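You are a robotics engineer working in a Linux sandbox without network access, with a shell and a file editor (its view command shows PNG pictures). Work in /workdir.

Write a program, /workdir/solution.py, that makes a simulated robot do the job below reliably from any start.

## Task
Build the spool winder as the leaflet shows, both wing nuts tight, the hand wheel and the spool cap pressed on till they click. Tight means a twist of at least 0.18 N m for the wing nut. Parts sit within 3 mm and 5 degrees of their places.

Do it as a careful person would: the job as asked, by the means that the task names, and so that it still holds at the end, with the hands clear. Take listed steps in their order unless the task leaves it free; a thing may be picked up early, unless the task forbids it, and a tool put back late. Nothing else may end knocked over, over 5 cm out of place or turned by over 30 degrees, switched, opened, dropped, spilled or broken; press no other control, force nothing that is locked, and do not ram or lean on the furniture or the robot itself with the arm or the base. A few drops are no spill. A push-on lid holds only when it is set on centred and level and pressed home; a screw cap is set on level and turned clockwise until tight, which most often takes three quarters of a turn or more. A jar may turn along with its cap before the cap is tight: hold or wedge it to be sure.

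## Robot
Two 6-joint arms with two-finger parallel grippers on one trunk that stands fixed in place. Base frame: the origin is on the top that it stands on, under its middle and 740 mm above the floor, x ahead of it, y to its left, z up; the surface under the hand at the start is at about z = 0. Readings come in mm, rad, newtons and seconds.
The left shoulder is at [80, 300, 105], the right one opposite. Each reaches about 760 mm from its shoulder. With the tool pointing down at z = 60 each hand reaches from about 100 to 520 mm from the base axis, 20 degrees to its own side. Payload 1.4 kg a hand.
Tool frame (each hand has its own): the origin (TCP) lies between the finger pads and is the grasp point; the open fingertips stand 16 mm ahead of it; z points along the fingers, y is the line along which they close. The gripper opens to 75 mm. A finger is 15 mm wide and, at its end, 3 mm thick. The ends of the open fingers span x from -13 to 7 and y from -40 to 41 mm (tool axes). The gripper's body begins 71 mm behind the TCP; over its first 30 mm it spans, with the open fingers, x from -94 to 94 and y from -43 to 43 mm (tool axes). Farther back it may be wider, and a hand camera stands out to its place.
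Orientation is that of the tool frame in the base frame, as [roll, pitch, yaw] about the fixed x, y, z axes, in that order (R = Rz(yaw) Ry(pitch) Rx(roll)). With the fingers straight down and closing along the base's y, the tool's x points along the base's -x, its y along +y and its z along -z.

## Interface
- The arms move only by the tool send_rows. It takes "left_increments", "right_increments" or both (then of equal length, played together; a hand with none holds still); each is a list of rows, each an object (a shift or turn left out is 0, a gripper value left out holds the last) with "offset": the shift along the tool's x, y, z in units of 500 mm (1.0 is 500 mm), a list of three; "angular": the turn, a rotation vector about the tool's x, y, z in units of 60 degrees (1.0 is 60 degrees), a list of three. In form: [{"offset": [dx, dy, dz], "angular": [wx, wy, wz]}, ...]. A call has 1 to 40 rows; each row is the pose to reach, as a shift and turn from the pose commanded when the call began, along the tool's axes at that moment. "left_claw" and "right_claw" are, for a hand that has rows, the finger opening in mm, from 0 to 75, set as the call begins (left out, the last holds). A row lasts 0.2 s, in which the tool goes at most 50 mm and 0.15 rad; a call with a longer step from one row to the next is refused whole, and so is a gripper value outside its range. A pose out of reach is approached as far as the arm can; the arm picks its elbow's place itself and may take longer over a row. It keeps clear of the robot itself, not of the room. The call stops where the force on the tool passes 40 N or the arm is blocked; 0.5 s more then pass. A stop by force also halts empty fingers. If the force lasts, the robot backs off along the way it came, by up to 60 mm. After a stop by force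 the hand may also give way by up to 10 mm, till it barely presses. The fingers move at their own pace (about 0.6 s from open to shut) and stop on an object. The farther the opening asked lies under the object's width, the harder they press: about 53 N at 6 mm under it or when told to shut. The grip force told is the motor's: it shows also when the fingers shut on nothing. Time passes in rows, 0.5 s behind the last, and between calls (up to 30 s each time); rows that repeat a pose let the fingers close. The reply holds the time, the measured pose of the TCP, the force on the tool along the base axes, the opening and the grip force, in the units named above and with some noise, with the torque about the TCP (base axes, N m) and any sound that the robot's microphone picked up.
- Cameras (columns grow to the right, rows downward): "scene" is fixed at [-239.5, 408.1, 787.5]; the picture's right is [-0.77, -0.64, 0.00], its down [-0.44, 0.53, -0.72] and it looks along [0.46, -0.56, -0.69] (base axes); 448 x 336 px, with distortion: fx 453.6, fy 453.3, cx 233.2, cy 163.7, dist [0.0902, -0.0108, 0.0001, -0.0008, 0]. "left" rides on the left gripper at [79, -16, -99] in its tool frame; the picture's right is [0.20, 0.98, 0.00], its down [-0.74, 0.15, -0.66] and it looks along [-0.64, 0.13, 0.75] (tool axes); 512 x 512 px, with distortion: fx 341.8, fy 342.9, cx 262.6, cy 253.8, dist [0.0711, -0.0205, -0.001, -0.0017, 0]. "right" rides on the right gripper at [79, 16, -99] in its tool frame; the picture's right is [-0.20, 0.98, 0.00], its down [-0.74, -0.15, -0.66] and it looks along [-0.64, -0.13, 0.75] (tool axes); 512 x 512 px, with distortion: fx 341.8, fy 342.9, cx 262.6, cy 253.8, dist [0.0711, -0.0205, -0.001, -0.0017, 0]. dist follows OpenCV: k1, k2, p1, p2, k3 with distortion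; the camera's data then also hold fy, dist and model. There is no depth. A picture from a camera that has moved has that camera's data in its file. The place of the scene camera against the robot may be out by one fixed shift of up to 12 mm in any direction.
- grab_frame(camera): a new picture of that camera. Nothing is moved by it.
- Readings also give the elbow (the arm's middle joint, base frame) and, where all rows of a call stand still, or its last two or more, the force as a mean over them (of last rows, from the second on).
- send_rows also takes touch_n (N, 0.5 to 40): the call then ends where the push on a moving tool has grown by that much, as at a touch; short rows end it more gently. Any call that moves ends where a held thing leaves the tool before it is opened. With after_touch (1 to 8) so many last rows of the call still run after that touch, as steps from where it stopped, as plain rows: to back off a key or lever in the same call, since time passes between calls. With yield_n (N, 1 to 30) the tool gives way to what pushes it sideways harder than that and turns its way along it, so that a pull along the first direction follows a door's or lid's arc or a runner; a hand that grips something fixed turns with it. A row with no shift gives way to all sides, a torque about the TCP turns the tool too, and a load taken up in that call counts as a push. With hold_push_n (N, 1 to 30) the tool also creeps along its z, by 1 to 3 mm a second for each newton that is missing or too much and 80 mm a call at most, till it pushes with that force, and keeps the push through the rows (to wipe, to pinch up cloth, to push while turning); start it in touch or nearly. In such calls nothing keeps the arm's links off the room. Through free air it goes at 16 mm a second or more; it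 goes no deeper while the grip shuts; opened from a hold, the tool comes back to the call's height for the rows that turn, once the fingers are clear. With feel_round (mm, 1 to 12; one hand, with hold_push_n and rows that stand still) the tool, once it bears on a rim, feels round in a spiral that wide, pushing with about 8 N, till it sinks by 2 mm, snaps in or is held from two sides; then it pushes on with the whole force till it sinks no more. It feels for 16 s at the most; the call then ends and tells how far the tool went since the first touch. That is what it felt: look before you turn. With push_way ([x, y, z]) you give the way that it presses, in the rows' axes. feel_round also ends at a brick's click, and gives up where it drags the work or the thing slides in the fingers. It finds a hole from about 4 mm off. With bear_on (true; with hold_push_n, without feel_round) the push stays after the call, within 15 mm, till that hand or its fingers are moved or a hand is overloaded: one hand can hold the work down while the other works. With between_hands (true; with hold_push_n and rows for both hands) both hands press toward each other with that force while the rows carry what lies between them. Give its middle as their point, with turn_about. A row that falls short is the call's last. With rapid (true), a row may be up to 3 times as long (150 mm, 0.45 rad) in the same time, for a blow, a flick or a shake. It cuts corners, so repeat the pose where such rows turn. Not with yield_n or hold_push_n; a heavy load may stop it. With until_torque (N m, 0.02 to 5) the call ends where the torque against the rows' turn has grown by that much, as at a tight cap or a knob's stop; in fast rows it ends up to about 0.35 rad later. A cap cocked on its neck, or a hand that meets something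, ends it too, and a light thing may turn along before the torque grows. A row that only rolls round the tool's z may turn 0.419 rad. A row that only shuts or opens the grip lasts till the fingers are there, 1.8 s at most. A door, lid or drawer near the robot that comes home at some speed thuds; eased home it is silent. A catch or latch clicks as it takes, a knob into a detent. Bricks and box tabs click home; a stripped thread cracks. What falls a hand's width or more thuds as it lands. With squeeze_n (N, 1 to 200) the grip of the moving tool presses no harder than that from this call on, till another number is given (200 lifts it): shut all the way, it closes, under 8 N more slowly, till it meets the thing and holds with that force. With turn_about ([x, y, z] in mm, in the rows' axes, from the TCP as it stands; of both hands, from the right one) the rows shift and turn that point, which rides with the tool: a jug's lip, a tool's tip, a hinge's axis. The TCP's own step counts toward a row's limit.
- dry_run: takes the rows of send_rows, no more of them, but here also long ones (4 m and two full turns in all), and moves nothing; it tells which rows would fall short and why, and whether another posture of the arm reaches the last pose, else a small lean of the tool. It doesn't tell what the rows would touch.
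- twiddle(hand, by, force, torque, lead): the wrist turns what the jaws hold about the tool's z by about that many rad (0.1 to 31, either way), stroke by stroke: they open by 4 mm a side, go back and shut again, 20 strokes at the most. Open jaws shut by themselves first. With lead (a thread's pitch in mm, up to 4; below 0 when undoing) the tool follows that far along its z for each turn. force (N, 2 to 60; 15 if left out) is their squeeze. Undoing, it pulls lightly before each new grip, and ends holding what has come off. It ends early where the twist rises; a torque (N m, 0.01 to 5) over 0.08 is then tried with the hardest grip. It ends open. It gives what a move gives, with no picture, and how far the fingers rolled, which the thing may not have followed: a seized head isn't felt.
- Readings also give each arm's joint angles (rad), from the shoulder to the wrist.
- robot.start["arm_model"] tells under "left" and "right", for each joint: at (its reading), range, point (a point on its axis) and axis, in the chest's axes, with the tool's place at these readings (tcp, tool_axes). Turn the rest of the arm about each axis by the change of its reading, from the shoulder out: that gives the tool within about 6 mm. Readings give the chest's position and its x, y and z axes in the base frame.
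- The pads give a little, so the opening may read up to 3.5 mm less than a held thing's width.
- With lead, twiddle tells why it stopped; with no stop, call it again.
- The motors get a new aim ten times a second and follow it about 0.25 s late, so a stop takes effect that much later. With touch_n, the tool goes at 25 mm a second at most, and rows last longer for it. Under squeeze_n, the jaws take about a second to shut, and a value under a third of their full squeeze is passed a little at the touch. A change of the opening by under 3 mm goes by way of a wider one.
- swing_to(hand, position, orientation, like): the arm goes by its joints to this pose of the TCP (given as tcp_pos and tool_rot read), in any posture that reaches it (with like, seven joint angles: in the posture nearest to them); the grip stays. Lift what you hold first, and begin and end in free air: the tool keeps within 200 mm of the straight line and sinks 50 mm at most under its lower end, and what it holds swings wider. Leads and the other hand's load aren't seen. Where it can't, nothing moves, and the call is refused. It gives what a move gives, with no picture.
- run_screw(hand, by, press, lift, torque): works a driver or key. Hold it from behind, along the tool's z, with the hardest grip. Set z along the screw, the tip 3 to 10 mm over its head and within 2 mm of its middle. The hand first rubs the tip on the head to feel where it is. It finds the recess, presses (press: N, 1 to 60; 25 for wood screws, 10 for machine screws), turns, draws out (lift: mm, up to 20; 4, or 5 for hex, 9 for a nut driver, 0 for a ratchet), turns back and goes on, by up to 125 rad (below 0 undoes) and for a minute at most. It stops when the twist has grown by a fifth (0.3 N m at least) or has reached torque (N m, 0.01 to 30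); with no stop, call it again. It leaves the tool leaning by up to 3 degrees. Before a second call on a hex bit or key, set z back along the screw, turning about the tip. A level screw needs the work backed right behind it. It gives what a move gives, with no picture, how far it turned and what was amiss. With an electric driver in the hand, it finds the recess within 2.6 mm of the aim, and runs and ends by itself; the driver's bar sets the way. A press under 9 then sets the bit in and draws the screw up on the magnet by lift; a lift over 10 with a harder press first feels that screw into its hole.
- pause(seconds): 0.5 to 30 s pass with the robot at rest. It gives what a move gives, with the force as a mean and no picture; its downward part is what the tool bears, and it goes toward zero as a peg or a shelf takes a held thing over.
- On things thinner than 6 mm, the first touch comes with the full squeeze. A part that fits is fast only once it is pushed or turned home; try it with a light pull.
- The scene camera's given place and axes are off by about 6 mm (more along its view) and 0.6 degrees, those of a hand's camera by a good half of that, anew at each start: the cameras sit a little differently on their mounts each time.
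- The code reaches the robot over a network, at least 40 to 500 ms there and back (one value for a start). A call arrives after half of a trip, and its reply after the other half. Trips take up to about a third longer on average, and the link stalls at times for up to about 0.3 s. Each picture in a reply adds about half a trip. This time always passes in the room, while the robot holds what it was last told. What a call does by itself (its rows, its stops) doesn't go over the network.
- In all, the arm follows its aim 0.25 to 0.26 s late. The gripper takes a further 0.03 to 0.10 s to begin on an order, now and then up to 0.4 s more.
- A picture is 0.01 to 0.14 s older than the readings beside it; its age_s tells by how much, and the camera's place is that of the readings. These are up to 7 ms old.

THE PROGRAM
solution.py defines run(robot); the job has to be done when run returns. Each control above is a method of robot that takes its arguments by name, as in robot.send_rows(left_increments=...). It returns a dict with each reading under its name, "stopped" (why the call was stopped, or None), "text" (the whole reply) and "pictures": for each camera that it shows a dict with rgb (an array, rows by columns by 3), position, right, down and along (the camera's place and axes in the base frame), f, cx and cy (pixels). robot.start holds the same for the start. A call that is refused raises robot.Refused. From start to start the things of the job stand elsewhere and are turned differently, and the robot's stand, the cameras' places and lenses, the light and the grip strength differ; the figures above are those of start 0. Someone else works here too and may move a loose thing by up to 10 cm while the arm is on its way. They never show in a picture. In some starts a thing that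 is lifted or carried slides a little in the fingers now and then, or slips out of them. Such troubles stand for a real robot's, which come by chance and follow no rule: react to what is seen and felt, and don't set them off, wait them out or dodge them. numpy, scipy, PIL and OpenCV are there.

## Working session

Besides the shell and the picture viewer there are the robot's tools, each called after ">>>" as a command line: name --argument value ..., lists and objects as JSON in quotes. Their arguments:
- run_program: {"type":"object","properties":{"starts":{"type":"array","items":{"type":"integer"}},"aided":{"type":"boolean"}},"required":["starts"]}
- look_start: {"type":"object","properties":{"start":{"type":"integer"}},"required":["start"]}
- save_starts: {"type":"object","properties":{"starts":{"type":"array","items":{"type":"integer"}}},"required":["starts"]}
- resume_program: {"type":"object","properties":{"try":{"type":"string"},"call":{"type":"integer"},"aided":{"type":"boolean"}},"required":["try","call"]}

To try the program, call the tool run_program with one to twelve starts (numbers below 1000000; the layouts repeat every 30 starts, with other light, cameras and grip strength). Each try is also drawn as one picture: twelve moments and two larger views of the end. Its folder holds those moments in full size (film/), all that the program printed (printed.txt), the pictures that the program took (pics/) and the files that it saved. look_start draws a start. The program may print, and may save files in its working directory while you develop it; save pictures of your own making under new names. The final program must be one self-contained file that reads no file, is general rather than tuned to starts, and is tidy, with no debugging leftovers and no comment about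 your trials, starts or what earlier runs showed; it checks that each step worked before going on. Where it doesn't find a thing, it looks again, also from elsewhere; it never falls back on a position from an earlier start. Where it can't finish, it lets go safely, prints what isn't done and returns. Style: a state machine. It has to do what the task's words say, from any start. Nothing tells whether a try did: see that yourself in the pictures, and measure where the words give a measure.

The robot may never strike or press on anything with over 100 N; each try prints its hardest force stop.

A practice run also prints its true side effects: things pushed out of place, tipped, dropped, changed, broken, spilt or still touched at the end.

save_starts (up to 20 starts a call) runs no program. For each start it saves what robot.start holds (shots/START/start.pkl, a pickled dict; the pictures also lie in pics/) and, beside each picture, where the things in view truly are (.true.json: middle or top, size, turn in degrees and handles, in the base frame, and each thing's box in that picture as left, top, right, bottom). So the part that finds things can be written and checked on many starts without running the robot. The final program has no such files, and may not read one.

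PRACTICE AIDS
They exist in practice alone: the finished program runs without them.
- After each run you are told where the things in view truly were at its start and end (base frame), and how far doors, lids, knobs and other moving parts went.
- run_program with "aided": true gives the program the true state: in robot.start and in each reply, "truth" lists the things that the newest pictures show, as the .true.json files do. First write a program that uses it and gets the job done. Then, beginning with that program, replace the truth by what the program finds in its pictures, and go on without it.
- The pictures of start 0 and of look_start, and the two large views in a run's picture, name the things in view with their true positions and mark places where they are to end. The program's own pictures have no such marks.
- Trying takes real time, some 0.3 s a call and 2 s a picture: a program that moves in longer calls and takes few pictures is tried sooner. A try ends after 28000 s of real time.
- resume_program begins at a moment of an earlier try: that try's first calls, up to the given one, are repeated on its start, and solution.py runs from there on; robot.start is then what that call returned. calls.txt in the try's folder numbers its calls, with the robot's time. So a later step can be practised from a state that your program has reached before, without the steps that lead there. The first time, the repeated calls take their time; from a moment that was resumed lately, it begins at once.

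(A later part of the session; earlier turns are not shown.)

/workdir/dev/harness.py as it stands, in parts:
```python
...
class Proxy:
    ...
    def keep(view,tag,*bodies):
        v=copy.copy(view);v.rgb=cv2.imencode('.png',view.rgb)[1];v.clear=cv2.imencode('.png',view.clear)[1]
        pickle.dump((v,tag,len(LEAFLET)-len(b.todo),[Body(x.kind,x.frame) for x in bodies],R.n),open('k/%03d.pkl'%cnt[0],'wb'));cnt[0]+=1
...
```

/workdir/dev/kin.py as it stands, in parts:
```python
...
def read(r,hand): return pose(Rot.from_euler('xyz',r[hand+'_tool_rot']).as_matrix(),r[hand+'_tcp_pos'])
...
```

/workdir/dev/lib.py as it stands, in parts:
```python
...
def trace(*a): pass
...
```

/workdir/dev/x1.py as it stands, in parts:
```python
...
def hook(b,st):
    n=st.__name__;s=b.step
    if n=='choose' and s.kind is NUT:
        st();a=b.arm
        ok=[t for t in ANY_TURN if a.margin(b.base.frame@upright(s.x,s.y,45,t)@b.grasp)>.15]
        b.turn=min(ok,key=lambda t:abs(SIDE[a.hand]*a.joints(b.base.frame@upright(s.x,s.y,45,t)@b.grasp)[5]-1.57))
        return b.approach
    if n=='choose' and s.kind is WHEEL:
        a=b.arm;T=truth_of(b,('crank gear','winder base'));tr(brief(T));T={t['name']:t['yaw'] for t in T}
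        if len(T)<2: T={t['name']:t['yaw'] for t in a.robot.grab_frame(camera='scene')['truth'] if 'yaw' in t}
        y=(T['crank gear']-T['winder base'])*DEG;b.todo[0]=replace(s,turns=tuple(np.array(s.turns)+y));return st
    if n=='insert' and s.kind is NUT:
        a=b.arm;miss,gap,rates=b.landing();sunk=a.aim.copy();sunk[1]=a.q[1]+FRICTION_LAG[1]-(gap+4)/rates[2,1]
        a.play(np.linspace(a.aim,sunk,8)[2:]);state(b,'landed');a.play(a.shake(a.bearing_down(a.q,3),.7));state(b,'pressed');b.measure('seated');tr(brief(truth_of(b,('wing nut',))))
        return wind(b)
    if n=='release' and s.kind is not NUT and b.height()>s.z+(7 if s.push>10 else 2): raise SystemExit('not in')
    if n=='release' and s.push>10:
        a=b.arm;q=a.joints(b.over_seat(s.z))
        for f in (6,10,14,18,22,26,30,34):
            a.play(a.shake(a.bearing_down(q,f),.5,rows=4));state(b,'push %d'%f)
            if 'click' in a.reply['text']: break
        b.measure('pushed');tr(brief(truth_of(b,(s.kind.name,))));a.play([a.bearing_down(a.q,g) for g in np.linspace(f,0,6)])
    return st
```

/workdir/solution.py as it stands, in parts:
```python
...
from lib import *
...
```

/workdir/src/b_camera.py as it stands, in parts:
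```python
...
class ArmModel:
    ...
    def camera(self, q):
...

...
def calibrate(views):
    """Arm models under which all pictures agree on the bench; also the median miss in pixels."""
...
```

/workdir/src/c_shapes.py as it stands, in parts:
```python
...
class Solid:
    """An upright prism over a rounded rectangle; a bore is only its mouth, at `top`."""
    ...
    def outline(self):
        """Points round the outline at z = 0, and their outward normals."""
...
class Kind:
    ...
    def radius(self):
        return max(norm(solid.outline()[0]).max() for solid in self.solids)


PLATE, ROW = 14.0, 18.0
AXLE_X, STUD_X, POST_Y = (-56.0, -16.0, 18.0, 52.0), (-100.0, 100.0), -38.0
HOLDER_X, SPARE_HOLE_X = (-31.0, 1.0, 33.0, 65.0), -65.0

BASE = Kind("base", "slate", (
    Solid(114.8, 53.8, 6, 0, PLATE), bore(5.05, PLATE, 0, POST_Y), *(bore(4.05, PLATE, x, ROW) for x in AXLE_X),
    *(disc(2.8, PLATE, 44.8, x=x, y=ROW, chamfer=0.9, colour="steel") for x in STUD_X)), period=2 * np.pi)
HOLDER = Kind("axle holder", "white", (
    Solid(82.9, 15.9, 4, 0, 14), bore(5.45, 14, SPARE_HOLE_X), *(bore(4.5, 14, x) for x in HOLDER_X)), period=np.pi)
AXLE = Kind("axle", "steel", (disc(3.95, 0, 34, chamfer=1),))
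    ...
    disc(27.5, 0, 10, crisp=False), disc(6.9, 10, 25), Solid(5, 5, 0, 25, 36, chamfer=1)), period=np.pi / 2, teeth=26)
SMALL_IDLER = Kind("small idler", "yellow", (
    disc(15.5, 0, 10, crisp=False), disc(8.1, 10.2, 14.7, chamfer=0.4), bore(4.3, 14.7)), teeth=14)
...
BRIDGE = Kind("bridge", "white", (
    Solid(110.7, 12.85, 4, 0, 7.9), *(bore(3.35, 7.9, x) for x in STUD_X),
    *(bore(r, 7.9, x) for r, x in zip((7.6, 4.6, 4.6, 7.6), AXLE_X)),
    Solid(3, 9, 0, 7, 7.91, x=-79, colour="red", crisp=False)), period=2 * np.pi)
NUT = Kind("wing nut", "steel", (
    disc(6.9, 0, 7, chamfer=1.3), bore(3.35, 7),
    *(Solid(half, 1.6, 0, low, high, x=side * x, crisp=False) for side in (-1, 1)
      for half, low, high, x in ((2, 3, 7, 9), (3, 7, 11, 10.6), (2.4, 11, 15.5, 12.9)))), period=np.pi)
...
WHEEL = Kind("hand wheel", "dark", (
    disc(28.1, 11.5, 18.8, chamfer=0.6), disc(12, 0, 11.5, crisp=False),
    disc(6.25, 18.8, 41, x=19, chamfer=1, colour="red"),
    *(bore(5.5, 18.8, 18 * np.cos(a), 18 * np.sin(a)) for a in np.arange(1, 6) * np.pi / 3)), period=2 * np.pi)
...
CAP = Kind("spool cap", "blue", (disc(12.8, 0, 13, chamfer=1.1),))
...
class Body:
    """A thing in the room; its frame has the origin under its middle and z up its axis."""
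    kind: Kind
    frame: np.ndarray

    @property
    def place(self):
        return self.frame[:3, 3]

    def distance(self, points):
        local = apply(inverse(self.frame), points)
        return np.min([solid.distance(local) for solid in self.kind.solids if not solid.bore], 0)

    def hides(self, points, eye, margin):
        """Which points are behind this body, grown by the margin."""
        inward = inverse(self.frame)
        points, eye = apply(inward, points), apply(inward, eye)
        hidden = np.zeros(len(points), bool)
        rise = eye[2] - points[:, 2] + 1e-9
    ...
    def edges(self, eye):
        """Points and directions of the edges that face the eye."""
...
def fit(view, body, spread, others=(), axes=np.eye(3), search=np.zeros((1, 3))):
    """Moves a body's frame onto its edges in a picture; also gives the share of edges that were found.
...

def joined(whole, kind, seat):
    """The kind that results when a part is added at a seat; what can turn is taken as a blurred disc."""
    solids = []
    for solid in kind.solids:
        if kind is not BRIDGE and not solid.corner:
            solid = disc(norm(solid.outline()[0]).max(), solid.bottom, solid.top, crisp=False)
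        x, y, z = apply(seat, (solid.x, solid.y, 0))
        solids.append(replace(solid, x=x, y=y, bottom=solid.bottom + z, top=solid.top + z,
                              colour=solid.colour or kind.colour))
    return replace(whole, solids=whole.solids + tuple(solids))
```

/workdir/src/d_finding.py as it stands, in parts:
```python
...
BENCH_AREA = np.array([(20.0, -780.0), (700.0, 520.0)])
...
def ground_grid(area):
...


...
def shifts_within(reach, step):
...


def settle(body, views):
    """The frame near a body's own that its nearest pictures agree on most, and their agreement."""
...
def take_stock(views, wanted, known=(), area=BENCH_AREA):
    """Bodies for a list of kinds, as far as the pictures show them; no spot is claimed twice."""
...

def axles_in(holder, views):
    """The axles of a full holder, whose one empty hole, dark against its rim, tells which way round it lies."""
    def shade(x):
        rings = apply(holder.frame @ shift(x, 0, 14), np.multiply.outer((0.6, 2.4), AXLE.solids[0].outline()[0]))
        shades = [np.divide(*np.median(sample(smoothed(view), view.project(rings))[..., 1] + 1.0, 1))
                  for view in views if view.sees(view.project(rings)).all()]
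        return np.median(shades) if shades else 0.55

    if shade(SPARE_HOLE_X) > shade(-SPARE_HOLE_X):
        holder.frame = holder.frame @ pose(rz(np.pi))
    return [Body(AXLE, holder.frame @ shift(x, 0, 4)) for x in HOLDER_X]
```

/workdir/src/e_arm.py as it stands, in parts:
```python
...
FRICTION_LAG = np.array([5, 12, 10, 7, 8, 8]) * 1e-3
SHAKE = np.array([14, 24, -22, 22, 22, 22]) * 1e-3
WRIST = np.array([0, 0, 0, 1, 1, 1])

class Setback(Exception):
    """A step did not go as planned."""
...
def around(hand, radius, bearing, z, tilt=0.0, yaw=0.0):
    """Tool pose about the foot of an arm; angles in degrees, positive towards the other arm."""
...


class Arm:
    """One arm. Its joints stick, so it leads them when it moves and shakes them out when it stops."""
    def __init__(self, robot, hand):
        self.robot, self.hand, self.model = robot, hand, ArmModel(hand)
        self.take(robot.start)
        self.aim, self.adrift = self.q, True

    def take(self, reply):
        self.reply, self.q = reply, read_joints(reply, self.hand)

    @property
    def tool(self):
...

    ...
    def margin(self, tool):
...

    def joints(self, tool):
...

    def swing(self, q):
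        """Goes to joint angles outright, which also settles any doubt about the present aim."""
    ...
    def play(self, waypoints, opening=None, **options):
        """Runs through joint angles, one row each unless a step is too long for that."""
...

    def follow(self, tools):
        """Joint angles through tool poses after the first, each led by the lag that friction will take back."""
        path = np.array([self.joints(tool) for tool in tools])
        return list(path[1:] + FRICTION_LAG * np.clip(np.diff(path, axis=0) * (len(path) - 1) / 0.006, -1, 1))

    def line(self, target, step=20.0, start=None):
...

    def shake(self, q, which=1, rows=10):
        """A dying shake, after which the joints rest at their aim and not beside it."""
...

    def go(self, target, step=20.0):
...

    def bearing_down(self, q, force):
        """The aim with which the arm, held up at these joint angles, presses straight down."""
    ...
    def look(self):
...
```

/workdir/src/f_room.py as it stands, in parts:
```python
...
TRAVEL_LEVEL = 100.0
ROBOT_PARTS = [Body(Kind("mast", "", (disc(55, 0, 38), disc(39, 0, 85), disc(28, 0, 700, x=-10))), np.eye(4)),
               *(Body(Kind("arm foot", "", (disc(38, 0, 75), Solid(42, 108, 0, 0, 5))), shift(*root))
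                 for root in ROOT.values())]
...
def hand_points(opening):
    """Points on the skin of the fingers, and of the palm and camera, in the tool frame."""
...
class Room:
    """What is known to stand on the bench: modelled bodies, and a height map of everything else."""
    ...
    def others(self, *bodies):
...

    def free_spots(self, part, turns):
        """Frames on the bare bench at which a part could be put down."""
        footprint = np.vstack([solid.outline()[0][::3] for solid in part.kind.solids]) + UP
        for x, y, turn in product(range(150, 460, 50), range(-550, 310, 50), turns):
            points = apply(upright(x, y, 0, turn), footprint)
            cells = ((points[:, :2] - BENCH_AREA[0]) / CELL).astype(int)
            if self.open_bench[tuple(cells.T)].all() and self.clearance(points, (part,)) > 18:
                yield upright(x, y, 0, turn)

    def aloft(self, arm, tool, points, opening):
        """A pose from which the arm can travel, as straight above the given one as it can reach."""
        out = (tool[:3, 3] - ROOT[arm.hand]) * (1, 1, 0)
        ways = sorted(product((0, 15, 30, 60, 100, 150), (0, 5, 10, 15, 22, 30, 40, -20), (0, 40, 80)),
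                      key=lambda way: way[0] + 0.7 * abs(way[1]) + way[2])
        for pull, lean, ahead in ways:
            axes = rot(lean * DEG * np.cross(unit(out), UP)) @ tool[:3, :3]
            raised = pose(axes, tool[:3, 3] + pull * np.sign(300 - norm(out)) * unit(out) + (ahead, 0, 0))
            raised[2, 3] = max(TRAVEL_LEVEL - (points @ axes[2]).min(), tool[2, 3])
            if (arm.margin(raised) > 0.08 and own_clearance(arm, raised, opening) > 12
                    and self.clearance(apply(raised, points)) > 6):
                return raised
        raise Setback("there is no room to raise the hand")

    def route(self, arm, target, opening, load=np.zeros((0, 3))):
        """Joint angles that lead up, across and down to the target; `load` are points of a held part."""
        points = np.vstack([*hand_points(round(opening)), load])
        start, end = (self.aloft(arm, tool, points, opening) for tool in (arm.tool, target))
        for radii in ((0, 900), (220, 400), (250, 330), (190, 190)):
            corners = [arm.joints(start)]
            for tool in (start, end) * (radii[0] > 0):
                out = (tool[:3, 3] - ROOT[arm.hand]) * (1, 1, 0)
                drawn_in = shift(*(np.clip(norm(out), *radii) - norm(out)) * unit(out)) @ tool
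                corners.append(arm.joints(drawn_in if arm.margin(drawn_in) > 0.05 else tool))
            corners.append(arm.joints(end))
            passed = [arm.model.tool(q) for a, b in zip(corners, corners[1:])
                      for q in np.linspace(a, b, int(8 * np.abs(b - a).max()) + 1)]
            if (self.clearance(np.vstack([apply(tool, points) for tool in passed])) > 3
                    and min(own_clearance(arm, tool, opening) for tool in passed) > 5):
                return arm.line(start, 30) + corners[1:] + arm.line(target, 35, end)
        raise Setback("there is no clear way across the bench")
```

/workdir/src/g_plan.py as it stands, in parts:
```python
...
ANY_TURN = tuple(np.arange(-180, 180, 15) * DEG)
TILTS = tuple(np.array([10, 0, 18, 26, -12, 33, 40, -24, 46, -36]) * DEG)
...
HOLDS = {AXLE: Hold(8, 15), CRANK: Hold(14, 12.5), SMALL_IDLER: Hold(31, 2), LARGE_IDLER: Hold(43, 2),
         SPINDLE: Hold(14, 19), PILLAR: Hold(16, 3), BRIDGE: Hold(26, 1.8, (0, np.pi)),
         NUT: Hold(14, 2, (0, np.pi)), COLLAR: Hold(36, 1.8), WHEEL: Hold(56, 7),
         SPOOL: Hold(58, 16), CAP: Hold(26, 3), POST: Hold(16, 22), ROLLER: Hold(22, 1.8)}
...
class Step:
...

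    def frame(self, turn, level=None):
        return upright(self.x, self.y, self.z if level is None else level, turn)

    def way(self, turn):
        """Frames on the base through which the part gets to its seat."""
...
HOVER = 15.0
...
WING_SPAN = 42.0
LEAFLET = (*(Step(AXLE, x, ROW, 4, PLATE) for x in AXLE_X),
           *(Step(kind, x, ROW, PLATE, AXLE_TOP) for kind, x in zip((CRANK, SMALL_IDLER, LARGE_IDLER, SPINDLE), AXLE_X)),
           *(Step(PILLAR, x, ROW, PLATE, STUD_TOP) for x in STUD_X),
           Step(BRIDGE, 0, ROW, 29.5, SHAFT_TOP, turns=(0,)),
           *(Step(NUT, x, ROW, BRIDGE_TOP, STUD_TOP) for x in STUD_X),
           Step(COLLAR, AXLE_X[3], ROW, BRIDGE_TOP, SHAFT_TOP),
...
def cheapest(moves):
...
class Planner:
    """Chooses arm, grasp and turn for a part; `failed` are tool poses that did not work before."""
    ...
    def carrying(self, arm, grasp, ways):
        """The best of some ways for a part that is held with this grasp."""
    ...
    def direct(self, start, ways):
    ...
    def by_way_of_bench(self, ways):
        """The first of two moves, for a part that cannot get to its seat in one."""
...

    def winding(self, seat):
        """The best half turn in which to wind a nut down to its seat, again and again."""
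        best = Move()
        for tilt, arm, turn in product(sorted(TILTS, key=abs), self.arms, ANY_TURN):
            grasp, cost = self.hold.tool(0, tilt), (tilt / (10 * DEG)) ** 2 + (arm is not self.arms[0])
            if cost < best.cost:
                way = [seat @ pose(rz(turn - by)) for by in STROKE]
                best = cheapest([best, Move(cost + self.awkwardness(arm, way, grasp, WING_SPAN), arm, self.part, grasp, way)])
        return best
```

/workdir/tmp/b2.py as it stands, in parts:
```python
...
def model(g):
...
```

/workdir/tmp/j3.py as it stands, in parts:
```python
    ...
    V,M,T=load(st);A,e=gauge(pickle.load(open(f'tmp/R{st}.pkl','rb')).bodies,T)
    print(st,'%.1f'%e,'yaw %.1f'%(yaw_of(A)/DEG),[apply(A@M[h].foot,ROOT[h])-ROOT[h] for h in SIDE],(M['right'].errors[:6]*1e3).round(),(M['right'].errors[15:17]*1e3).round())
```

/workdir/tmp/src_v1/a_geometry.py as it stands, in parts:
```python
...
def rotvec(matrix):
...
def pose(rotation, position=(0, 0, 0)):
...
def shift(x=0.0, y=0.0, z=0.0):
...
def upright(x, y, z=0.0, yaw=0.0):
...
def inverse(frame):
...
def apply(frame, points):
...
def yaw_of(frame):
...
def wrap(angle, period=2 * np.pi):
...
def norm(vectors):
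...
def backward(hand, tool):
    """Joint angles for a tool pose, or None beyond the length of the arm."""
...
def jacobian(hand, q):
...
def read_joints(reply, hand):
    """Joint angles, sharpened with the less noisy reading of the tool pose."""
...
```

```bash
cd /workdir
cat > src/h_job.py <<'E'
# ---------------------------------------------------------------- the job

# Radius, bearing, height, tilt and yaw of the poses from which each arm looks over the bench.
SURVEY = [(390, -45, 175, 15, 0), (390, -15, 175, 15, 0), (390, 15, 175, 15, 0), (390, 45, 175, 15, 0),
          (290, 60, 155, 0, 20), (280, 35, 160, -12, 85), (290, 20, 155, 0, 10), (280, 0, 160, -12, -85),
          (290, -20, 155, 0, -10), (290, -60, 155, 0, 0), (165, -70, 155, 0, 0), (165, -25, 155, 0, 0),
          (165, 25, 155, 0, 0), (165, 70, 155, 0, 0), (230, 30, 240, 22, 0)]
PARKED = (220, -45, 150)
GAP = 3.5               # height over the mouth at which a part is lined up
SEATED = 1.3            # a part is home when it is less than this above its seat
PITCH = 1.0
TIGHT = 0.38            # N m as read, which includes the friction of the wrist
PATIENCE = 12           # setbacks allowed in one step


class Builder:
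    """The state machine. Each state is a method that returns the next one."""

    def __init__(self, robot):
        self.robot, self.arms = robot, [Arm(robot, hand) for hand in SIDE]
        self.todo = list(LEAFLET)
        self.room = self.base = self.lost = None
        self.arm, self.part, self.grasp = self.arms[-1], None, None
        self.holding, self.spot = False, None
        self.turn = self.level = self.stroke_end = 0.0
        self.setbacks, self.failed, self.doubted = 0, [], []

    def advance(self, state):
        try:
            return state()
        except (Setback, self.robot.Refused) as trouble:
            print(f"{state.__name__}: {trouble}")
            trace('SETBACK', state.__name__, trouble)  # DEV
            self.setbacks += 1
            if state == self.finish:
                return None
            if state == self.give_up:
                return self.finish
            return self.recover if self.setbacks <= PATIENCE else self.give_up

    # ------------------------------------------------------------ helpers

    @property
    def step(self):
        return self.todo[0]

    def over_seat(self, level, turn=None):
        """The tool pose that holds the part over its seat, with its underside at a level."""
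        return self.base.frame @ self.step.frame(self.turn if turn is None else turn, level) @ self.grasp

    def on_base(self):
        """The frame of the held part on the base."""
        return inverse(self.base.frame) @ self.arm.tool @ inverse(self.grasp)

    def height(self):
        return self.on_base()[2, 3]

    def has_part(self):
        return abs(self.arm.opening + 1.4 - HOLDS[self.part.kind].width) < 3

    def load(self):
        """Points of what the hand holds, in the tool frame."""
        return apply(inverse(self.grasp), self.part.kind.skin) if self.holding else np.zeros((0, 3))

    def rise(self):
        arm = self.arm
        arm.play(arm.line(self.room.aloft(arm, arm.tool, arm.opening, self.load()), 25))

    def travel(self, target, opening=None):
        arm = self.arm
        if opening and arm.tool[2, 3] < TRAVEL_LEVEL:
            self.rise()
        route = self.room.route(arm, target, opening or arm.opening, self.load())
        arm.play(route + arm.shake(arm.joints(target), rows=5), opening)

    def park(self):
        self.travel(around(self.arm.hand, *PARKED))

    def change_to(self, arm):
        if arm is not self.arm:
            self.park()
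            self.arm = arm

    def see_base(self, view, *in_front):
        """Follows the base, which slides easily, in a picture taken over the seat."""
        seat = apply(self.base.frame, (self.step.x, self.step.y, 0))
        old = self.base.frame  # DEV
        frame, share = track(view, self.base, seat, [*in_front, *self.room.others(self.base)])
        trace('   base', apply(frame, (self.step.x, self.step.y, 0)) - seat, 'yaw %.2f' % (wrap(yaw_of(frame) - yaw_of(old)) / DEG), 'z %.2f' % frame[2, 3], round(share, 2))  # DEV
        if share < 0.45:
            keep(view, 'baselost', self.base)  # DEV
            self.lost = self.base
            raise Setback("the base is not where it was")
        self.base.frame = frame

    def see_on_seat(self, view, level, reach):
        """The level at which a picture shows the part on the axis of its seat, and the share of its edges."""
        part = Body(self.step.kind, self.base.frame @ self.step.frame(self.turn, level))
        frame, share = fit(view, part, (0.1, 0.1, 2, 0, 0, 0.05 * (part.kind.period > 0)), [self.base],
                           search=np.arange(-min(reach, 2), reach + 0.1, 0.25)[:, None] * UP)
        trace('   on seat', apply(inverse(self.base.frame @ self.step.frame(0)), frame[:3, 3]), round(share, 2)); keep(view, 'seat', Body(part.kind, frame), self.base)  # DEV
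        return (inverse(self.base.frame) @ frame)[2, 3], share

    def see_in_hand(self, view, level=None):
        """Measures the grasp anew; a part that rests on something is known to be at that level."""
        part, axes = self.part, rz(yaw_of(view.tool @ pose(rz(np.pi / 2))) - np.pi / 2)
        part.frame = view.tool @ inverse(self.grasp)
        old = part.frame  # DEV
        spread = np.array([1, 0.4, 0.4, 0.003, 0.006, 0.05 * (part.kind in (BRIDGE, WHEEL))])
        if level is not None:
            part.frame, spread[2] = shift(z=level - (inverse(self.base.frame) @ part.frame)[2, 3]) @ part.frame, 0.1
        frame, share = fit(view, part, spread, axes=axes, search=np.arange(-5, 5.1, 0.5)[:, None] * (1, 0, 0))
        trace('   in hand', (frame[:3, 3] - old[:3, 3]) @ axes, rotvec(frame @ inverse(old)) @ axes / DEG, round(share, 2)); keep(view, 'hand', Body(part.kind, frame))  # DEV
        if share > 0.35:
            part.frame, self.grasp = frame, inverse(frame) @ view.tool

    def landing(self):
        """By how much the part would miss the mouth if only the shoulder sank, the gap, and its rates by joint."""
        arm, step = self.arm, self.step
        bottom = (arm.tool @ inverse(self.grasp))[:3, 3]
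        rates = jacobian(arm.hand, arm.q + arm.model.errors[:6])
        rates = rates[:3] + np.cross(rates[3:].T, bottom - arm.tool[:3, 3]).T
        miss = bottom - apply(self.base.frame, (step.x, step.y, step.mouth - 0.5))
        return miss - rates[:, 1] * miss[2] / rates[2, 1], miss[2] - 0.5, rates

    def sink(self):
        """Jiggles the part down, a few mm at a time, till it is home or stays put."""
        arm, before = self.arm, np.inf
        while self.step.z + SEATED < self.height() < before - 1.5:
            before = self.height()
            path = arm.line(self.over_seat(max(before - 6, self.step.z - 3)), 2)
            arm.play([q + 0.4 * SHAKE * (-1) ** i for i, q in enumerate(path)] + path[-1:])
            trace('   sunk', self.on_base()[:3, 3] - self.step.frame(0)[:3, 3], arm.reply[arm.hand + '_force'])  # DEV

    def stroke(self, start, end, pace, lift=0.0):
        """Joint angles that take the hand round the stud, by `pace` radians a row."""
        turns = np.linspace(start, end, int(abs(end - start) / pace) + 2)
        return self.arm.follow([self.over_seat(self.level + lift, turn) for turn in turns])

    def ease_off(self, force):
        self.arm.play([self.arm.bearing_down(self.arm.q, share * force) for share in (0.7, 0.4, 0.15)]
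                      + self.arm.shake(self.arm.q, 0.5, 3))

    # ------------------------------------------------------------ finding and choosing

    def survey(self):
        """Looks over the whole bench, calibrates the arms and takes stock."""
        views = []
        for arm in self.arms:
            for spot in SURVEY:
                arm.swing(backward(arm.hand, around(arm.hand, *spot)))
                views.append(arm.look())
            arm.swing(backward(arm.hand, around(arm.hand, *PARKED)))
        models, miss = calibrate(views)
        trace('calibrated', round(miss, 2)); keep_survey(views, models)  # DEV
        if miss > 1.0:
            raise Setback("the pictures of the bench do not agree")
        for arm in self.arms:
            arm.model = models[arm.hand]
        wanted = [BASE, HOLDER] + [step.kind for step in LEAFLET if step.kind is not AXLE]
        bodies = take_stock(views, wanted, ROBOT_PARTS)
        for holder in [body for body in bodies if body.kind is HOLDER]:
            bodies += axles_in(holder, views)
        if not {BASE, HOLDER} <= {body.kind for body in bodies}:
            raise Setback("the base or the axles are not in sight")
        self.room, self.base = Room(views, bodies), next(body for body in bodies if body.kind is BASE)
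        return self.choose

    def search(self):
        """Looks for a thing round the place where it was, and then all over the bench."""
        lost, views, room = self.lost, [], self.room
        near = lost.place[:2] + [[-140], [140]]
        ground = ground_grid(near)[::8, ::8]
        lookouts = [(arm, backward(arm.hand, around(arm.hand, *spot))) for arm, spot in product(self.arms, SURVEY)
                    if not self.holding or (arm is self.arm and spot[0] > 200)]
        known = room.others(lost, *room.carried_by(lost)) + ROBOT_PARTS + self.doubted[:-1]
        nearest = best_lookouts([arm.model.camera(q) for arm, q in lookouts], ground)
        for chosen, area in ((nearest, near), (sorted(set(range(len(lookouts))) - set(nearest)), BENCH_AREA)):
            for arm, q in (lookouts[i] for i in chosen):
                self.change_to(arm)
                self.travel(arm.model.tool(q), None if self.holding else FULLY_OPEN)
                views.append(arm.look())
                keep(views[-1], 'search')  # DEV
            for found in take_stock(views, [lost.kind], known, area):
                trace('found', lost.kind.name, found.place, 'moved', found.place - lost.place)  # DEV
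                room.put(lost, found.frame)
                self.lost = None
                return self.recover
        raise Setback(f"the {lost.kind.name} is nowhere to be seen")

    def choose(self):
        """Picks the part, arm and grasp for the next step."""
        if not self.todo:
            return self.finish
        step = self.step
        if not step.turns:
            return self.read_square
        planners = [Planner(self.room, self.arms, body, self.failed)
                    for body in self.room.bodies if body.kind is step.kind]
        if not planners:
            self.lost = Body(step.kind, self.base.frame)
            return self.search
        ways = [[self.base.frame @ frame for frame in step.way(turn)] for turn in step.turns]
        move, self.spot = cheapest(planner.direct(planner.part.frame, ways) for planner in planners), None
        if not move.arm:
            move = cheapest(planner.by_way_of_bench(ways) for planner in planners)
            if not move.arm:
                raise Setback(f"there is no way to take the {step.kind.name} to its seat")
            self.spot = move.way[-1]
        self.change_to(move.arm)
        self.part, self.grasp, self.turn = move.part, move.grasp, yaw_of(inverse(self.base.frame) @ move.way[0])
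        trace('==', step.kind.name, move.arm.hand, self.part.place, 'cost', round(move.cost, 1), 'tilt', round(np.degrees(np.arcsin(-self.grasp[2, 0]))), 'turn', round(self.turn / DEG), '' if self.spot is None else f'FERRY {self.spot[:2, 3]}')  # DEV
        return self.approach

    def read_square(self):
        """Looks how the square end of the crank is turned, since the hand wheel has to match it."""
        step = self.step
        square = Body(SQUARE, self.base.frame @ step.frame(0))
        move = Planner(self.room, self.arms, Body(CAP, square.frame)).viewing()
        self.change_to(move.arm)
        self.travel(move.way[0] @ move.grasp, FULLY_OPEN)
        view = self.arm.look()
        self.see_base(view)
        frame, share = max((fit(view, Body(SQUARE, self.base.frame @ step.frame(turn)), (0.4, 0.4, 0.2, 0, 0, 0.2))
                            for turn in np.arange(0, 90, 7.5) * DEG), key=lambda result: result[1])
        turn = yaw_of(inverse(self.base.frame) @ frame)
        trace('square', round(turn / DEG, 1), round(share, 2)); keep(view, 'square', Body(SQUARE, frame))  # DEV
        self.todo[0] = replace(step, turns=tuple(turn + np.arange(4) * np.pi / 2))
        return self.choose

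    # ------------------------------------------------------------ fetching

    def approach(self):
        """Goes over the part and looks where exactly it is."""
        part, room, hold = self.part, self.room, HOLDS[self.part.kind]
        self.travel(shift(z=max(40, part.kind.height - hold.low + 10)) @ part.frame @ self.grasp, hold.wide)
        view, before = self.arm.look(), part.frame
        sought = next((body for body in room.bodies if part in room.carried_by(body)), part)
        frame, score = settle(sought, [view])
        start = frame if sought.kind in (NUT, WHEEL) else sought.frame
        frame, share = fit(view, Body(sought.kind, start), (3, 3, 0, 0, 0, 0.05 * (sought.kind.period > 2)),
                           room.others(sought), search=shifts_within(5, 0.5))
        trace('seen', frame[:3, 3] - sought.place, 'yaw %.1f' % (wrap(yaw_of(frame) - yaw_of(sought.frame)) / DEG), round(score, 2), round(share, 2)); keep(view, 'approach', Body(sought.kind, frame))  # DEV
        if share < 0.42:
            self.lost = sought
            self.doubted.append(replace(sought))
            raise Setback(f"the {sought.kind.name} is not where it was")
        room.put(sought, frame)
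        change = inverse(before) @ part.frame
        return self.pick if norm(change[:3, 3]) < 4 and abs(yaw_of(change)) < 15 * DEG else self.choose

    def pick(self):
        arm, part = self.arm, self.part
        self.failed.append(part.frame @ self.grasp)
        arm.go(part.frame @ self.grasp, 12)
        off = arm.tool[:3, 3] - (part.frame @ self.grasp)[:3, 3]
        if off[2] > 3.5:
            raise Setback("the fingers came down on something")
        arm.set_fingers(0)
        trace('closed', arm.opening, 'off', off, arm.tool[:3, 3] - (part.frame @ self.grasp)[:3, 3])  # DEV
        if not self.has_part():
            raise Setback(f"the fingers missed the {part.kind.name}")
        self.grasp = inverse(pose(self.grasp[:3, :3].T, apply(inverse(arm.tool), part.place) * (1, 0, 1)))
        self.room.bodies.remove(part)
        self.holding = True
        arm.play(arm.line(shift(z=16) @ arm.tool, 5))
        return self.carry

    def carry(self):
        self.check_grip()
        self.travel(self.over_seat(self.step.mouth + HOVER) if self.spot is None
                    else shift(z=HOVER) @ self.spot @ self.grasp)
        self.check_grip()
        return self.align if self.spot is None else self.set_down

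    def check_grip(self):
        self.part.frame = self.arm.tool @ inverse(self.grasp)
        if not self.has_part():
            keep(self.arm.look(), 'slipped')  # DEV
            raise Setback(f"the {self.part.kind.name} slipped out of the fingers")

    def set_down(self):
        """Stands the part on the bench, from where it can be taken with a better grasp."""
        arm = self.arm
        self.see_in_hand(arm.look())
        arm.go(shift(z=-0.7) @ self.spot @ self.grasp, 5)
        self.let_go()
        self.room.put(self.part, self.spot)
        return self.choose

    def let_go(self):
        arm = self.arm
        arm.set_fingers(max(HOLDS[self.part.kind].loose, arm.opening + 4))
        self.holding = False
        arm.play(arm.line(arm.raised(35), 8))

    # ------------------------------------------------------------ fitting

    def align(self):
        """Brings the part just over the mouth of its seat, with both in the picture."""
        arm, part = self.arm, self.part
        view = arm.look()
        self.see_in_hand(view)
        self.see_base(view, part)
        # After repeated misses the aim wanders round the place that the pictures give.
        aside = rz(2.4 * self.setbacks) @ (0.6 * np.sqrt(max(self.setbacks - 1, 0)), 0, 0)
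        _, _, rates = self.landing()
        arm.go(shift(*aside + rates[:, 1] * GAP / rates[2, 1]) @ self.over_seat(self.step.mouth), 6)
        for attempt in range(6):
            self.check_grip()
            self.see_base(arm.look(), part)
            miss, gap, rates = self.landing()
            trace('   miss', miss, 'gap', round(gap, 2))  # DEV
            if norm(miss - aside) < 0.5 + 0.08 * attempt:
                break
            q = np.where(WRIST, arm.q, arm.aim)
            q[3:5] -= np.linalg.solve(rates[:2, 3:5], (miss - aside)[:2])
            arm.play(arm.shake(q, WRIST))
        return self.insert

    def insert(self):
        """Lands the part in the mouth and works it down; where it hangs, it is lifted and turned a little."""
        arm, step = self.arm, self.step
        _, gap, rates = self.landing()
        landed = arm.aim.copy()
        landed[1] = arm.q[1] + FRICTION_LAG[1] - (gap + 4) / rates[2, 1]
        arm.play(np.linspace(arm.aim, landed, 8)[2:])
        trace('landed', round(self.height() - step.mouth, 2), arm.reply[arm.hand + '_force'])  # DEV
        self.check_grip()
        if step.kind is NUT:
            return self.start_thread
        for nudge in (1, -2, 1.5, 0):
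            self.sink()
            if self.height() < (step.mouth - 3 if step.clicks else step.z + SEATED):
                return self.press
            if not nudge or (self.height() > step.mouth - 2 and step.kind is not WHEEL):
                break
            level = self.height() + 3
            self.turn += nudge * step.nudge
            trace('   nudge', nudge)  # DEV
            arm.play(arm.line(shift(z=3) @ arm.tool))
            arm.go(self.over_seat(level))
        if step.kind is CAP and self.height() < step.mouth - 1.2:
            return self.press
        view = arm.look()
        self.check_grip()
        self.see_base(view, self.part)
        if self.height() > step.mouth - 2:
            self.see_in_hand(view, step.mouth)
        elif self.see_on_seat(view, step.z, 12)[0] < step.z + SEATED:
            return self.press
        raise Setback(f"the {step.kind.name} does not go down")

    def press(self):
        """Pushes the part home: lightly, or harder and harder till it clicks."""
        arm, step = self.arm, self.step
        for force in (10, 16, 22, 28, 34) if step.clicks else (4,):
            level = self.height()
            arm.play(arm.shake(arm.bearing_down(arm.joints(self.over_seat(level)), force), 0.7, 5))
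            trace('   pressed', force, self.on_base()[:3, 3] - step.frame(0)[:3, 3], arm.reply[arm.hand + '_force'], arm.clicked)  # DEV
            if arm.clicked:
                break
        self.ease_off(force)
        return self.release

    def release(self):
        self.turn = yaw_of(self.on_base())
        self.let_go()
        return self.verify

    def verify(self):
        """Looks whether the part lies on its seat, and ticks the step off."""
        step, view = self.step, self.arm.look()
        self.see_base(view, Body(step.kind, self.base.frame @ step.frame(self.turn)))
        level, share = self.see_on_seat(view, step.z, 12)
        trace('VERIFY', step.kind.name, round(level - step.z, 2), round(share, 2))  # DEV
        self.base.kind = joined(self.base.kind, step.kind, step.frame(self.turn))
        self.base.frame = upright(*self.base.place[:2], 0, yaw_of(self.base.frame))
        self.todo.pop(0)
        self.setbacks, self.failed, self.doubted = 0, [], []
        return self.choose

    # ------------------------------------------------------------ wing nuts

    def start_thread(self):
        """Gives the nut its first half turn and lets go once it is seen to sit on the stud."""
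        arm, step = self.arm, self.step
        self.level = step.mouth - 1.5
        arm.play(arm.shake(arm.bearing_down(arm.q, 3), 0.7))
        arm.play([arm.bearing_down(q, 3) for q in self.stroke(self.turn, self.turn - np.pi, 0.125)])
        self.ease_off(3)
        view = arm.look()
        self.check_grip()
        self.see_base(view, self.part)
        self.see_in_hand(view, self.level)
        trace('thread', self.on_base()[:3, 3] - step.frame(0)[:3, 3])  # DEV
        if norm(self.on_base()[:2, 3] - (step.x, step.y)) > 1.2:
            raise Setback("the wing nut is beside its stud")
        self.turn = yaw_of(self.on_base())
        self.let_go()
        return self.straddle

    def straddle(self):
        """Brings the open fingers down round the nut, in a posture that suits half turns."""
        arms = sorted(self.arms, key=lambda arm: arm is not self.arm)
        move = Planner(self.room, arms, self.part).winding(self.base.frame @ self.step.frame(0))
        if not move.arm:
            raise Setback("there is no room to turn the wing nut")
        self.change_to(move.arm)
        self.grasp, self.stroke_end = move.grasp, yaw_of(inverse(self.base.frame) @ move.way[-1])
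        self.turn = self.stroke_start()
        trace('straddle', move.arm.hand, round(move.cost, 1), 'tilt', round(np.degrees(np.arcsin(-self.grasp[2, 0]))), round(self.turn / DEG), round(self.stroke_end / DEG))  # DEV
        self.travel(self.over_seat(self.level + 25), WING_SPAN)
        self.see_base(self.arm.look(), self.part)
        self.arm.go(self.over_seat(self.level + 0.5), 10)
        return self.regrip

    def stroke_start(self):
        """The turn of the nut, counted so that up to a half turn is left to the end of the stroke."""
        return self.stroke_end + 0.06 + (self.turn - self.stroke_end - 0.06) % np.pi

    def regrip(self):
        """Looks how far down the nut is and takes hold of it again."""
        arm, view = self.arm, self.arm.look()
        self.part.frame = self.base.frame @ self.step.frame(self.turn, self.level)
        self.see_base(view, self.part)
        level, share = self.see_on_seat(view, self.level, 1)
        if share < 0.3:
            raise Setback("the wing nut is not on its stud")
        self.level = max(level, self.step.z)
        off = self.on_base()[:3, 3] - (self.step.x, self.step.y, self.level)
        if norm(off) > 1.8:
            arm.go(self.over_seat(self.level + 0.5))
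        arm.set_fingers(0)
        trace('regrip', round(level - self.step.z, 2), off, arm.opening)  # DEV
        if not self.has_part():
            raise Setback("the fingers missed the wing nut")
        return self.wind if self.level > self.step.z + PITCH else self.tighten

    def wind(self):
        arm = self.arm
        arm.play([arm.bearing_down(q, 2.5) for q in self.stroke(self.turn, self.stroke_end, 0.125)])
        trace('   wound', self.on_base()[:3, 3] - self.step.frame(0)[:3, 3], arm.twist)  # DEV
        return self.reach_back

    def tighten(self):
        """Turns on by small steps, bearing down so that the base stays put, till the nut holds back."""
        arm, force = self.arm, 20
        arm.play([arm.bearing_down(arm.q, share * force) for share in (0.25, 0.5, 0.75, 1)])
        turn = self.turn
        while turn > self.stroke_end and arm.twist < TIGHT:
            before, turn = turn, max(turn - (2 if arm.twist > 0.16 else 6) * DEG, self.stroke_end)
            arm.play([arm.bearing_down(q, force) for q in self.stroke(before, turn, 0.125)])
            trace('   tighten %.0f' % (turn / DEG), '%.1f' % (yaw_of(self.on_base()) / DEG), self.on_base()[:3, 3] - self.step.frame(0)[:3, 3], ((arm.aim - arm.q) * 1e3).round(), arm.reply[arm.hand + '_force'], arm.reply[arm.hand + '_torque'])  # DEV
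        tight = arm.twist >= TIGHT
        self.ease_off(force)
        return self.release if tight else self.reach_back

    def reach_back(self):
        """Opens past the wings and goes back for the next half turn."""
        arm, turned = self.arm, self.turn - self.stroke_end
        arm.set_fingers(WING_SPAN)
        self.level, self.turn = self.level - PITCH * turned / (2 * np.pi), self.stroke_end + np.pi
        arm.play(self.stroke(self.stroke_end, self.turn, 0.125, lift=3)
                 + arm.shake(arm.joints(self.over_seat(self.level + 0.5)), rows=6))
        return self.regrip

    # ------------------------------------------------------------ setbacks and the end

    def recover(self):
        """Gets the hand into the open after a setback and decides where to go on."""
        if self.room is None:
            return self.survey
        arm = self.arm
        if self.holding and not self.has_part():
            self.holding, self.lost = False, self.part
        if self.part and not self.holding:
            self.let_go()
        if arm.tool[2, 3] < TRAVEL_LEVEL:
            arm.play(arm.line(arm.raised(45), 4))
        self.rise()
        if arm.adrift:
            arm.swing(arm.q)
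        if self.lost:
            return self.search
        return self.carry if self.holding else self.choose

    def give_up(self):
        return self.finish

    def finish(self):
        if self.todo:
            print("Not done:", ", ".join(step.kind.name for step in self.todo))
        if self.room:
            self.park()


def run(robot):
    builder = Builder(robot)
    state = builder.survey
    while state:
        state = builder.advance(state)
E
python - <<'E'
import re
def sub(f,a,b,n=1):
    s=open(f).read();assert s.count(a)>=1,(f,a);open(f,'w').write(s.replace(a,b) if n==0 else s.replace(a,b,n))
f='/workdir/src/c_shapes.py'
sub(f,'''        return max(norm(solid.outline()[0]).max() for solid in self.solids)
''','''        return max(norm(solid.outline()[0]).max() for solid in self.solids)

    @cached_property
    def skin(self):
        """Points round the lower and upper rims of its solids."""
        return np.vstack([solid.outline()[0][::3] + level * UP
                          for solid in self.solids if not solid.bore for level in (solid.bottom, solid.top)])
''')
sub(f,'''SMALL_IDLER = Kind(''','''SQUARE = Kind("crank square", "red", (Solid(5, 5, 0, 0, 11, chamfer=1),), period=np.pi / 2)
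SMALL_IDLER = Kind(''')
sub(f,'''def joined(''','''def track(view, body, pivot, others):
    """Like fit, for a large flat body that may also have slid a little or turned about a pivot."""
    spread = (2, 2, 0.4, 0.001, 0.001, 0.01)
    best = fit(view, body, spread, others, search=shifts_within(3, 0.5))
    for turn in sorted(np.arange(-12, 12.1, 1.5) * DEG, key=abs):
        if best[1] < 0.6:
            turned = Body(body.kind, pose(rz(turn), pivot) @ shift(*-pivot) @ body.frame)
            turned.frame, _ = fit(view, turned, spread, others, search=shifts_within(10, 1))
            best = max(best, fit(view, turned, spread, others), key=lambda result: result[1])
    return best


def joined(''')
f='/workdir/src/d_finding.py'
sub(f,'''def axles_in(''','''def best_lookouts(cameras, ground, count=4):
    """Indices of the few camera poses that between them show a patch of the bench best."""
    local = np.array([apply(inverse(camera), ground.reshape(-1, 3)) for camera in cameras])
    sight = local[..., :2] / np.maximum(local[..., 2:], 1)
    worth = (np.abs(sight + (0, 0.3)) < (0.65, 0.4)).all(2) / norm(local)
    chosen = []
    for _ in range(count):
        chosen.append(worth.sum(1).argmax())
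        worth[:, worth[chosen[-1]] > 0] *= 0.3
        worth[chosen[-1]] = 0
    return sorted(set(chosen))


def axles_in(''')
f='/workdir/src/e_arm.py'
sub(f,'WRIST = np.array([0, 0, 0, 1, 1, 1])','WRIST = np.array([0, 0, 0, 1, 1, 0])')
sub(f,'''        self.take(robot.start)
        self.aim, self.adrift = self.q, True

    def take(self, reply):
        self.reply, self.q = reply, read_joints(reply, self.hand)
''','''        self.clicked = False
        self.take(robot.start)
        self.aim, self.adrift = self.q, True

    def take(self, reply):
        self.reply, self.q = reply, read_joints(reply, self.hand)
        self.clicked |= "click" in reply["text"]
''')
sub(f,'''    def follow(self, tools):''','''    def set_fingers(self, opening):
        self.play([self.aim] * 2, opening)
        self.clicked = False

    def raised(self, height):
        """The tool pose straight above the present one, by the height or by as much of it as can be reached."""
        tools = [shift(z=z) @ self.tool for z in np.linspace(height, 0, 6)]
        return next((tool for tool in tools if self.margin(tool) > 0.04), self.tool)

    def follow(self, tools):''')
f='/workdir/src/f_room.py'
sub(f,'''    def free_spots(''','''    def carried_by(self, body):
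        """The axles that stand in a holder."""
        return [other for other in self.bodies if (body.kind, other.kind) == (HOLDER, AXLE) and other.place[2] > 2]

    def put(self, body, frame):
        """Notes a body at a new place, turned as little as its symmetry allows, with all that it carries."""
        if body.kind.period:
            turn = yaw_of(frame) - yaw_of(body.frame)
            frame = frame @ pose(rz(wrap(turn, body.kind.period) - turn))
        for rider in self.carried_by(body):
            rider.frame = frame @ inverse(body.frame) @ rider.frame
        body.frame, self.bodies = frame, self.others(body) + [body]

    def free_spots(''')
sub(f,'''    def aloft(self, arm, tool, points, opening):
        """A pose from which the arm can travel, as straight above the given one as it can reach."""
''','''    def aloft(self, arm, tool, opening, load):
        """A pose from which the arm can travel, as straight above the given one as it can reach."""
        points = np.vstack([*hand_points(round(opening)), load])
''')
sub(f,'self.aloft(arm, tool, points, opening)','self.aloft(arm, tool, opening, load)')
f='/workdir/src/g_plan.py'
sub(f,'''    def frame(self, turn, level=None):''','''    @property
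    def nudge(self):
        """The turn that may free the part where it hangs."""
        return 0.8 * np.pi / self.kind.teeth if self.kind.teeth else (0.6 if self.kind is BRIDGE else 10) * DEG

    def frame(self, turn, level=None):''')
sub(f,'''    def winding(self, seat):''','''    def viewing(self):
        """The best posture from which to look at the part."""
        above = [[shift(z=50) @ self.part.frame]]
        return cheapest(self.carrying(arm, self.hold.tool(turn, TILTS[0]), above)
                        for arm, turn in product(self.arms, ANY_TURN))

    def winding(self, seat):''')
E
cat > dev/ed.py <<'E'
def sub(f,a,b,n=1):
    f=f if f.startswith('/') else '/workdir/src/'+f
    s=open(f).read();assert s.count(a)>=1,(f,a);assert n==0 or s.count(a)==1,('ambiguous',f,a);open(f,'w').write(s.replace(a,b))
E
ls runs/013_start11 runs/015* | head -60; sed -n 1,5p runs/013_start11/calls.txt | cut -c1-200
```

```text
runs/013_start11:
calls.txt
cp_00_align_c13_t28.9.pkl
cp_00_choose_c2_t2.7.pkl
cp_00_choose_c6_t10.8.pkl
cp_00_insert_c18_t36.0.pkl
cp_01_align_c32_t64.5.pkl
cp_01_choose_c25_t46.4.pkl
cp_01_insert_c39_t74.9.pkl
cp_02_align_c53_t103.1.pkl
cp_02_choose_c46_t85.5.pkl
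cp_02_insert_c67_t126.9.pkl
cp_03_align_c101_t192.4.pkl
cp_03_choose_c74_t136.9.pkl
cp_03_choose_c78_t145.7.pkl
cp_03_choose_c82_t153.1.pkl
cp_03_choose_c86_t160.8.pkl
cp_03_choose_c90_t168.5.pkl
cp_03_choose_c94_t176.1.pkl
cp_03_insert_c108_t202.9.pkl
cp_04_align_c122_t229.5.pkl
cp_04_choose_c115_t213.4.pkl
cp_04_insert_c127_t236.7.pkl
cp_05_align_c141_t267.1.pkl
cp_05_choose_c134_t248.8.pkl
cp_05_insert_c146_t274.2.pkl
cp_06_align_c160_t304.5.pkl
cp_06_choose_c153_t286.2.pkl
cp_06_insert_c173_t325.1.pkl
cp_07_align_c187_t354.9.pkl
cp_07_choose_c180_t336.8.pkl
cp_07_insert_c194_t365.3.pkl
cp_08_align_c210_t401.1.pkl
cp_08_choose_c203_t383.8.pkl
cp_08_insert_c217_t411.6.pkl
cp_09_align_c231_t441.7.pkl
cp_09_choose_c224_t423.9.pkl
cp_09_insert_c238_t452.2.pkl
cp_10_align_c252_t481.9.pkl
cp_10_choose_c245_t464.8.pkl
cp_10_insert_c265_t502.5.pkl
film
film.png
k
out.txt
pics
printed.txt
solution.py

runs/015_start11:
calls.txt
cp_10_insert_c265_t0.0.pkl
cp_11_align_c279_t535.4.pkl
cp_11_choose_c272_t517.2.pkl
cp_11_insert_c284_t542.6.pkl
film
film.png
k
out.txt
pics
1 1.4 s swing_to
2 2.7 s swing_to
3 6.9 s send_rows
4 7.1 s grab_frame
5 10.8 s send_rows
```

```bash
cd /workdir && wc -l src/*.py && grep -n "def track\|def best_lookouts\|def set_fingers\|def put\|def viewing\|def nudge\|SQUARE =" src/*.py && python -c "
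import sys; sys.path.insert(0,'dev')
from lib import *
print(Builder, len(LEAFLET))" && ls dev && tail -5 runs/013_start11/out.txt && cat runs/015_start11/solution.py
```

```text
  178 src/a_geometry.py
  298 src/b_camera.py
  247 src/c_shapes.py
  201 src/d_finding.py
  132 src/e_arm.py
  135 src/f_room.py
  167 src/g_plan.py
  502 src/h_job.py
 1860 total
src/c_shapes.py:90:SQUARE = Kind("crank square", "red", (Solid(5, 5, 0, 0, 11, chamfer=1),), period=np.pi / 2)
src/c_shapes.py:224:def track(view, body, pivot, others):
src/d_finding.py:176:def best_lookouts(cameras, ground, count=4):
src/e_arm.py:96:    def set_fingers(self, opening):
src/f_room.py:86:    def put(self, body, frame):
src/g_plan.py:46:    def nudge(self):
src/g_plan.py:151:    def viewing(self):
<class 'lib.Builder'> 19
__pycache__
ed.py
harness.py
kin.py
lib.py
mo.py
plot.py
vis0.py
x1.py
 265   502    miss [-0.34  0.03  0.  ] gap 3.07
 266   505 landed -2.94 [0.6, -0.8, 2.1]
 267   512 sunk -0.9 [1.3, -0.6, 3.1]
 268   512 seated in hand [-0.17  0.03  0.02] [-0.    0.31  0.02] 0.58 base [-0.09  0.37 -0.67] -0.27 0.53 off [-0.7  -0.36 -0.24]
 272   517 END todo 8 cpu 27
import sys; sys.path.insert(0,'/workdir/dev')
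import harness,x1
def run(robot): harness.main(robot,cached=True,hook=x1.hook,limit=18)
```

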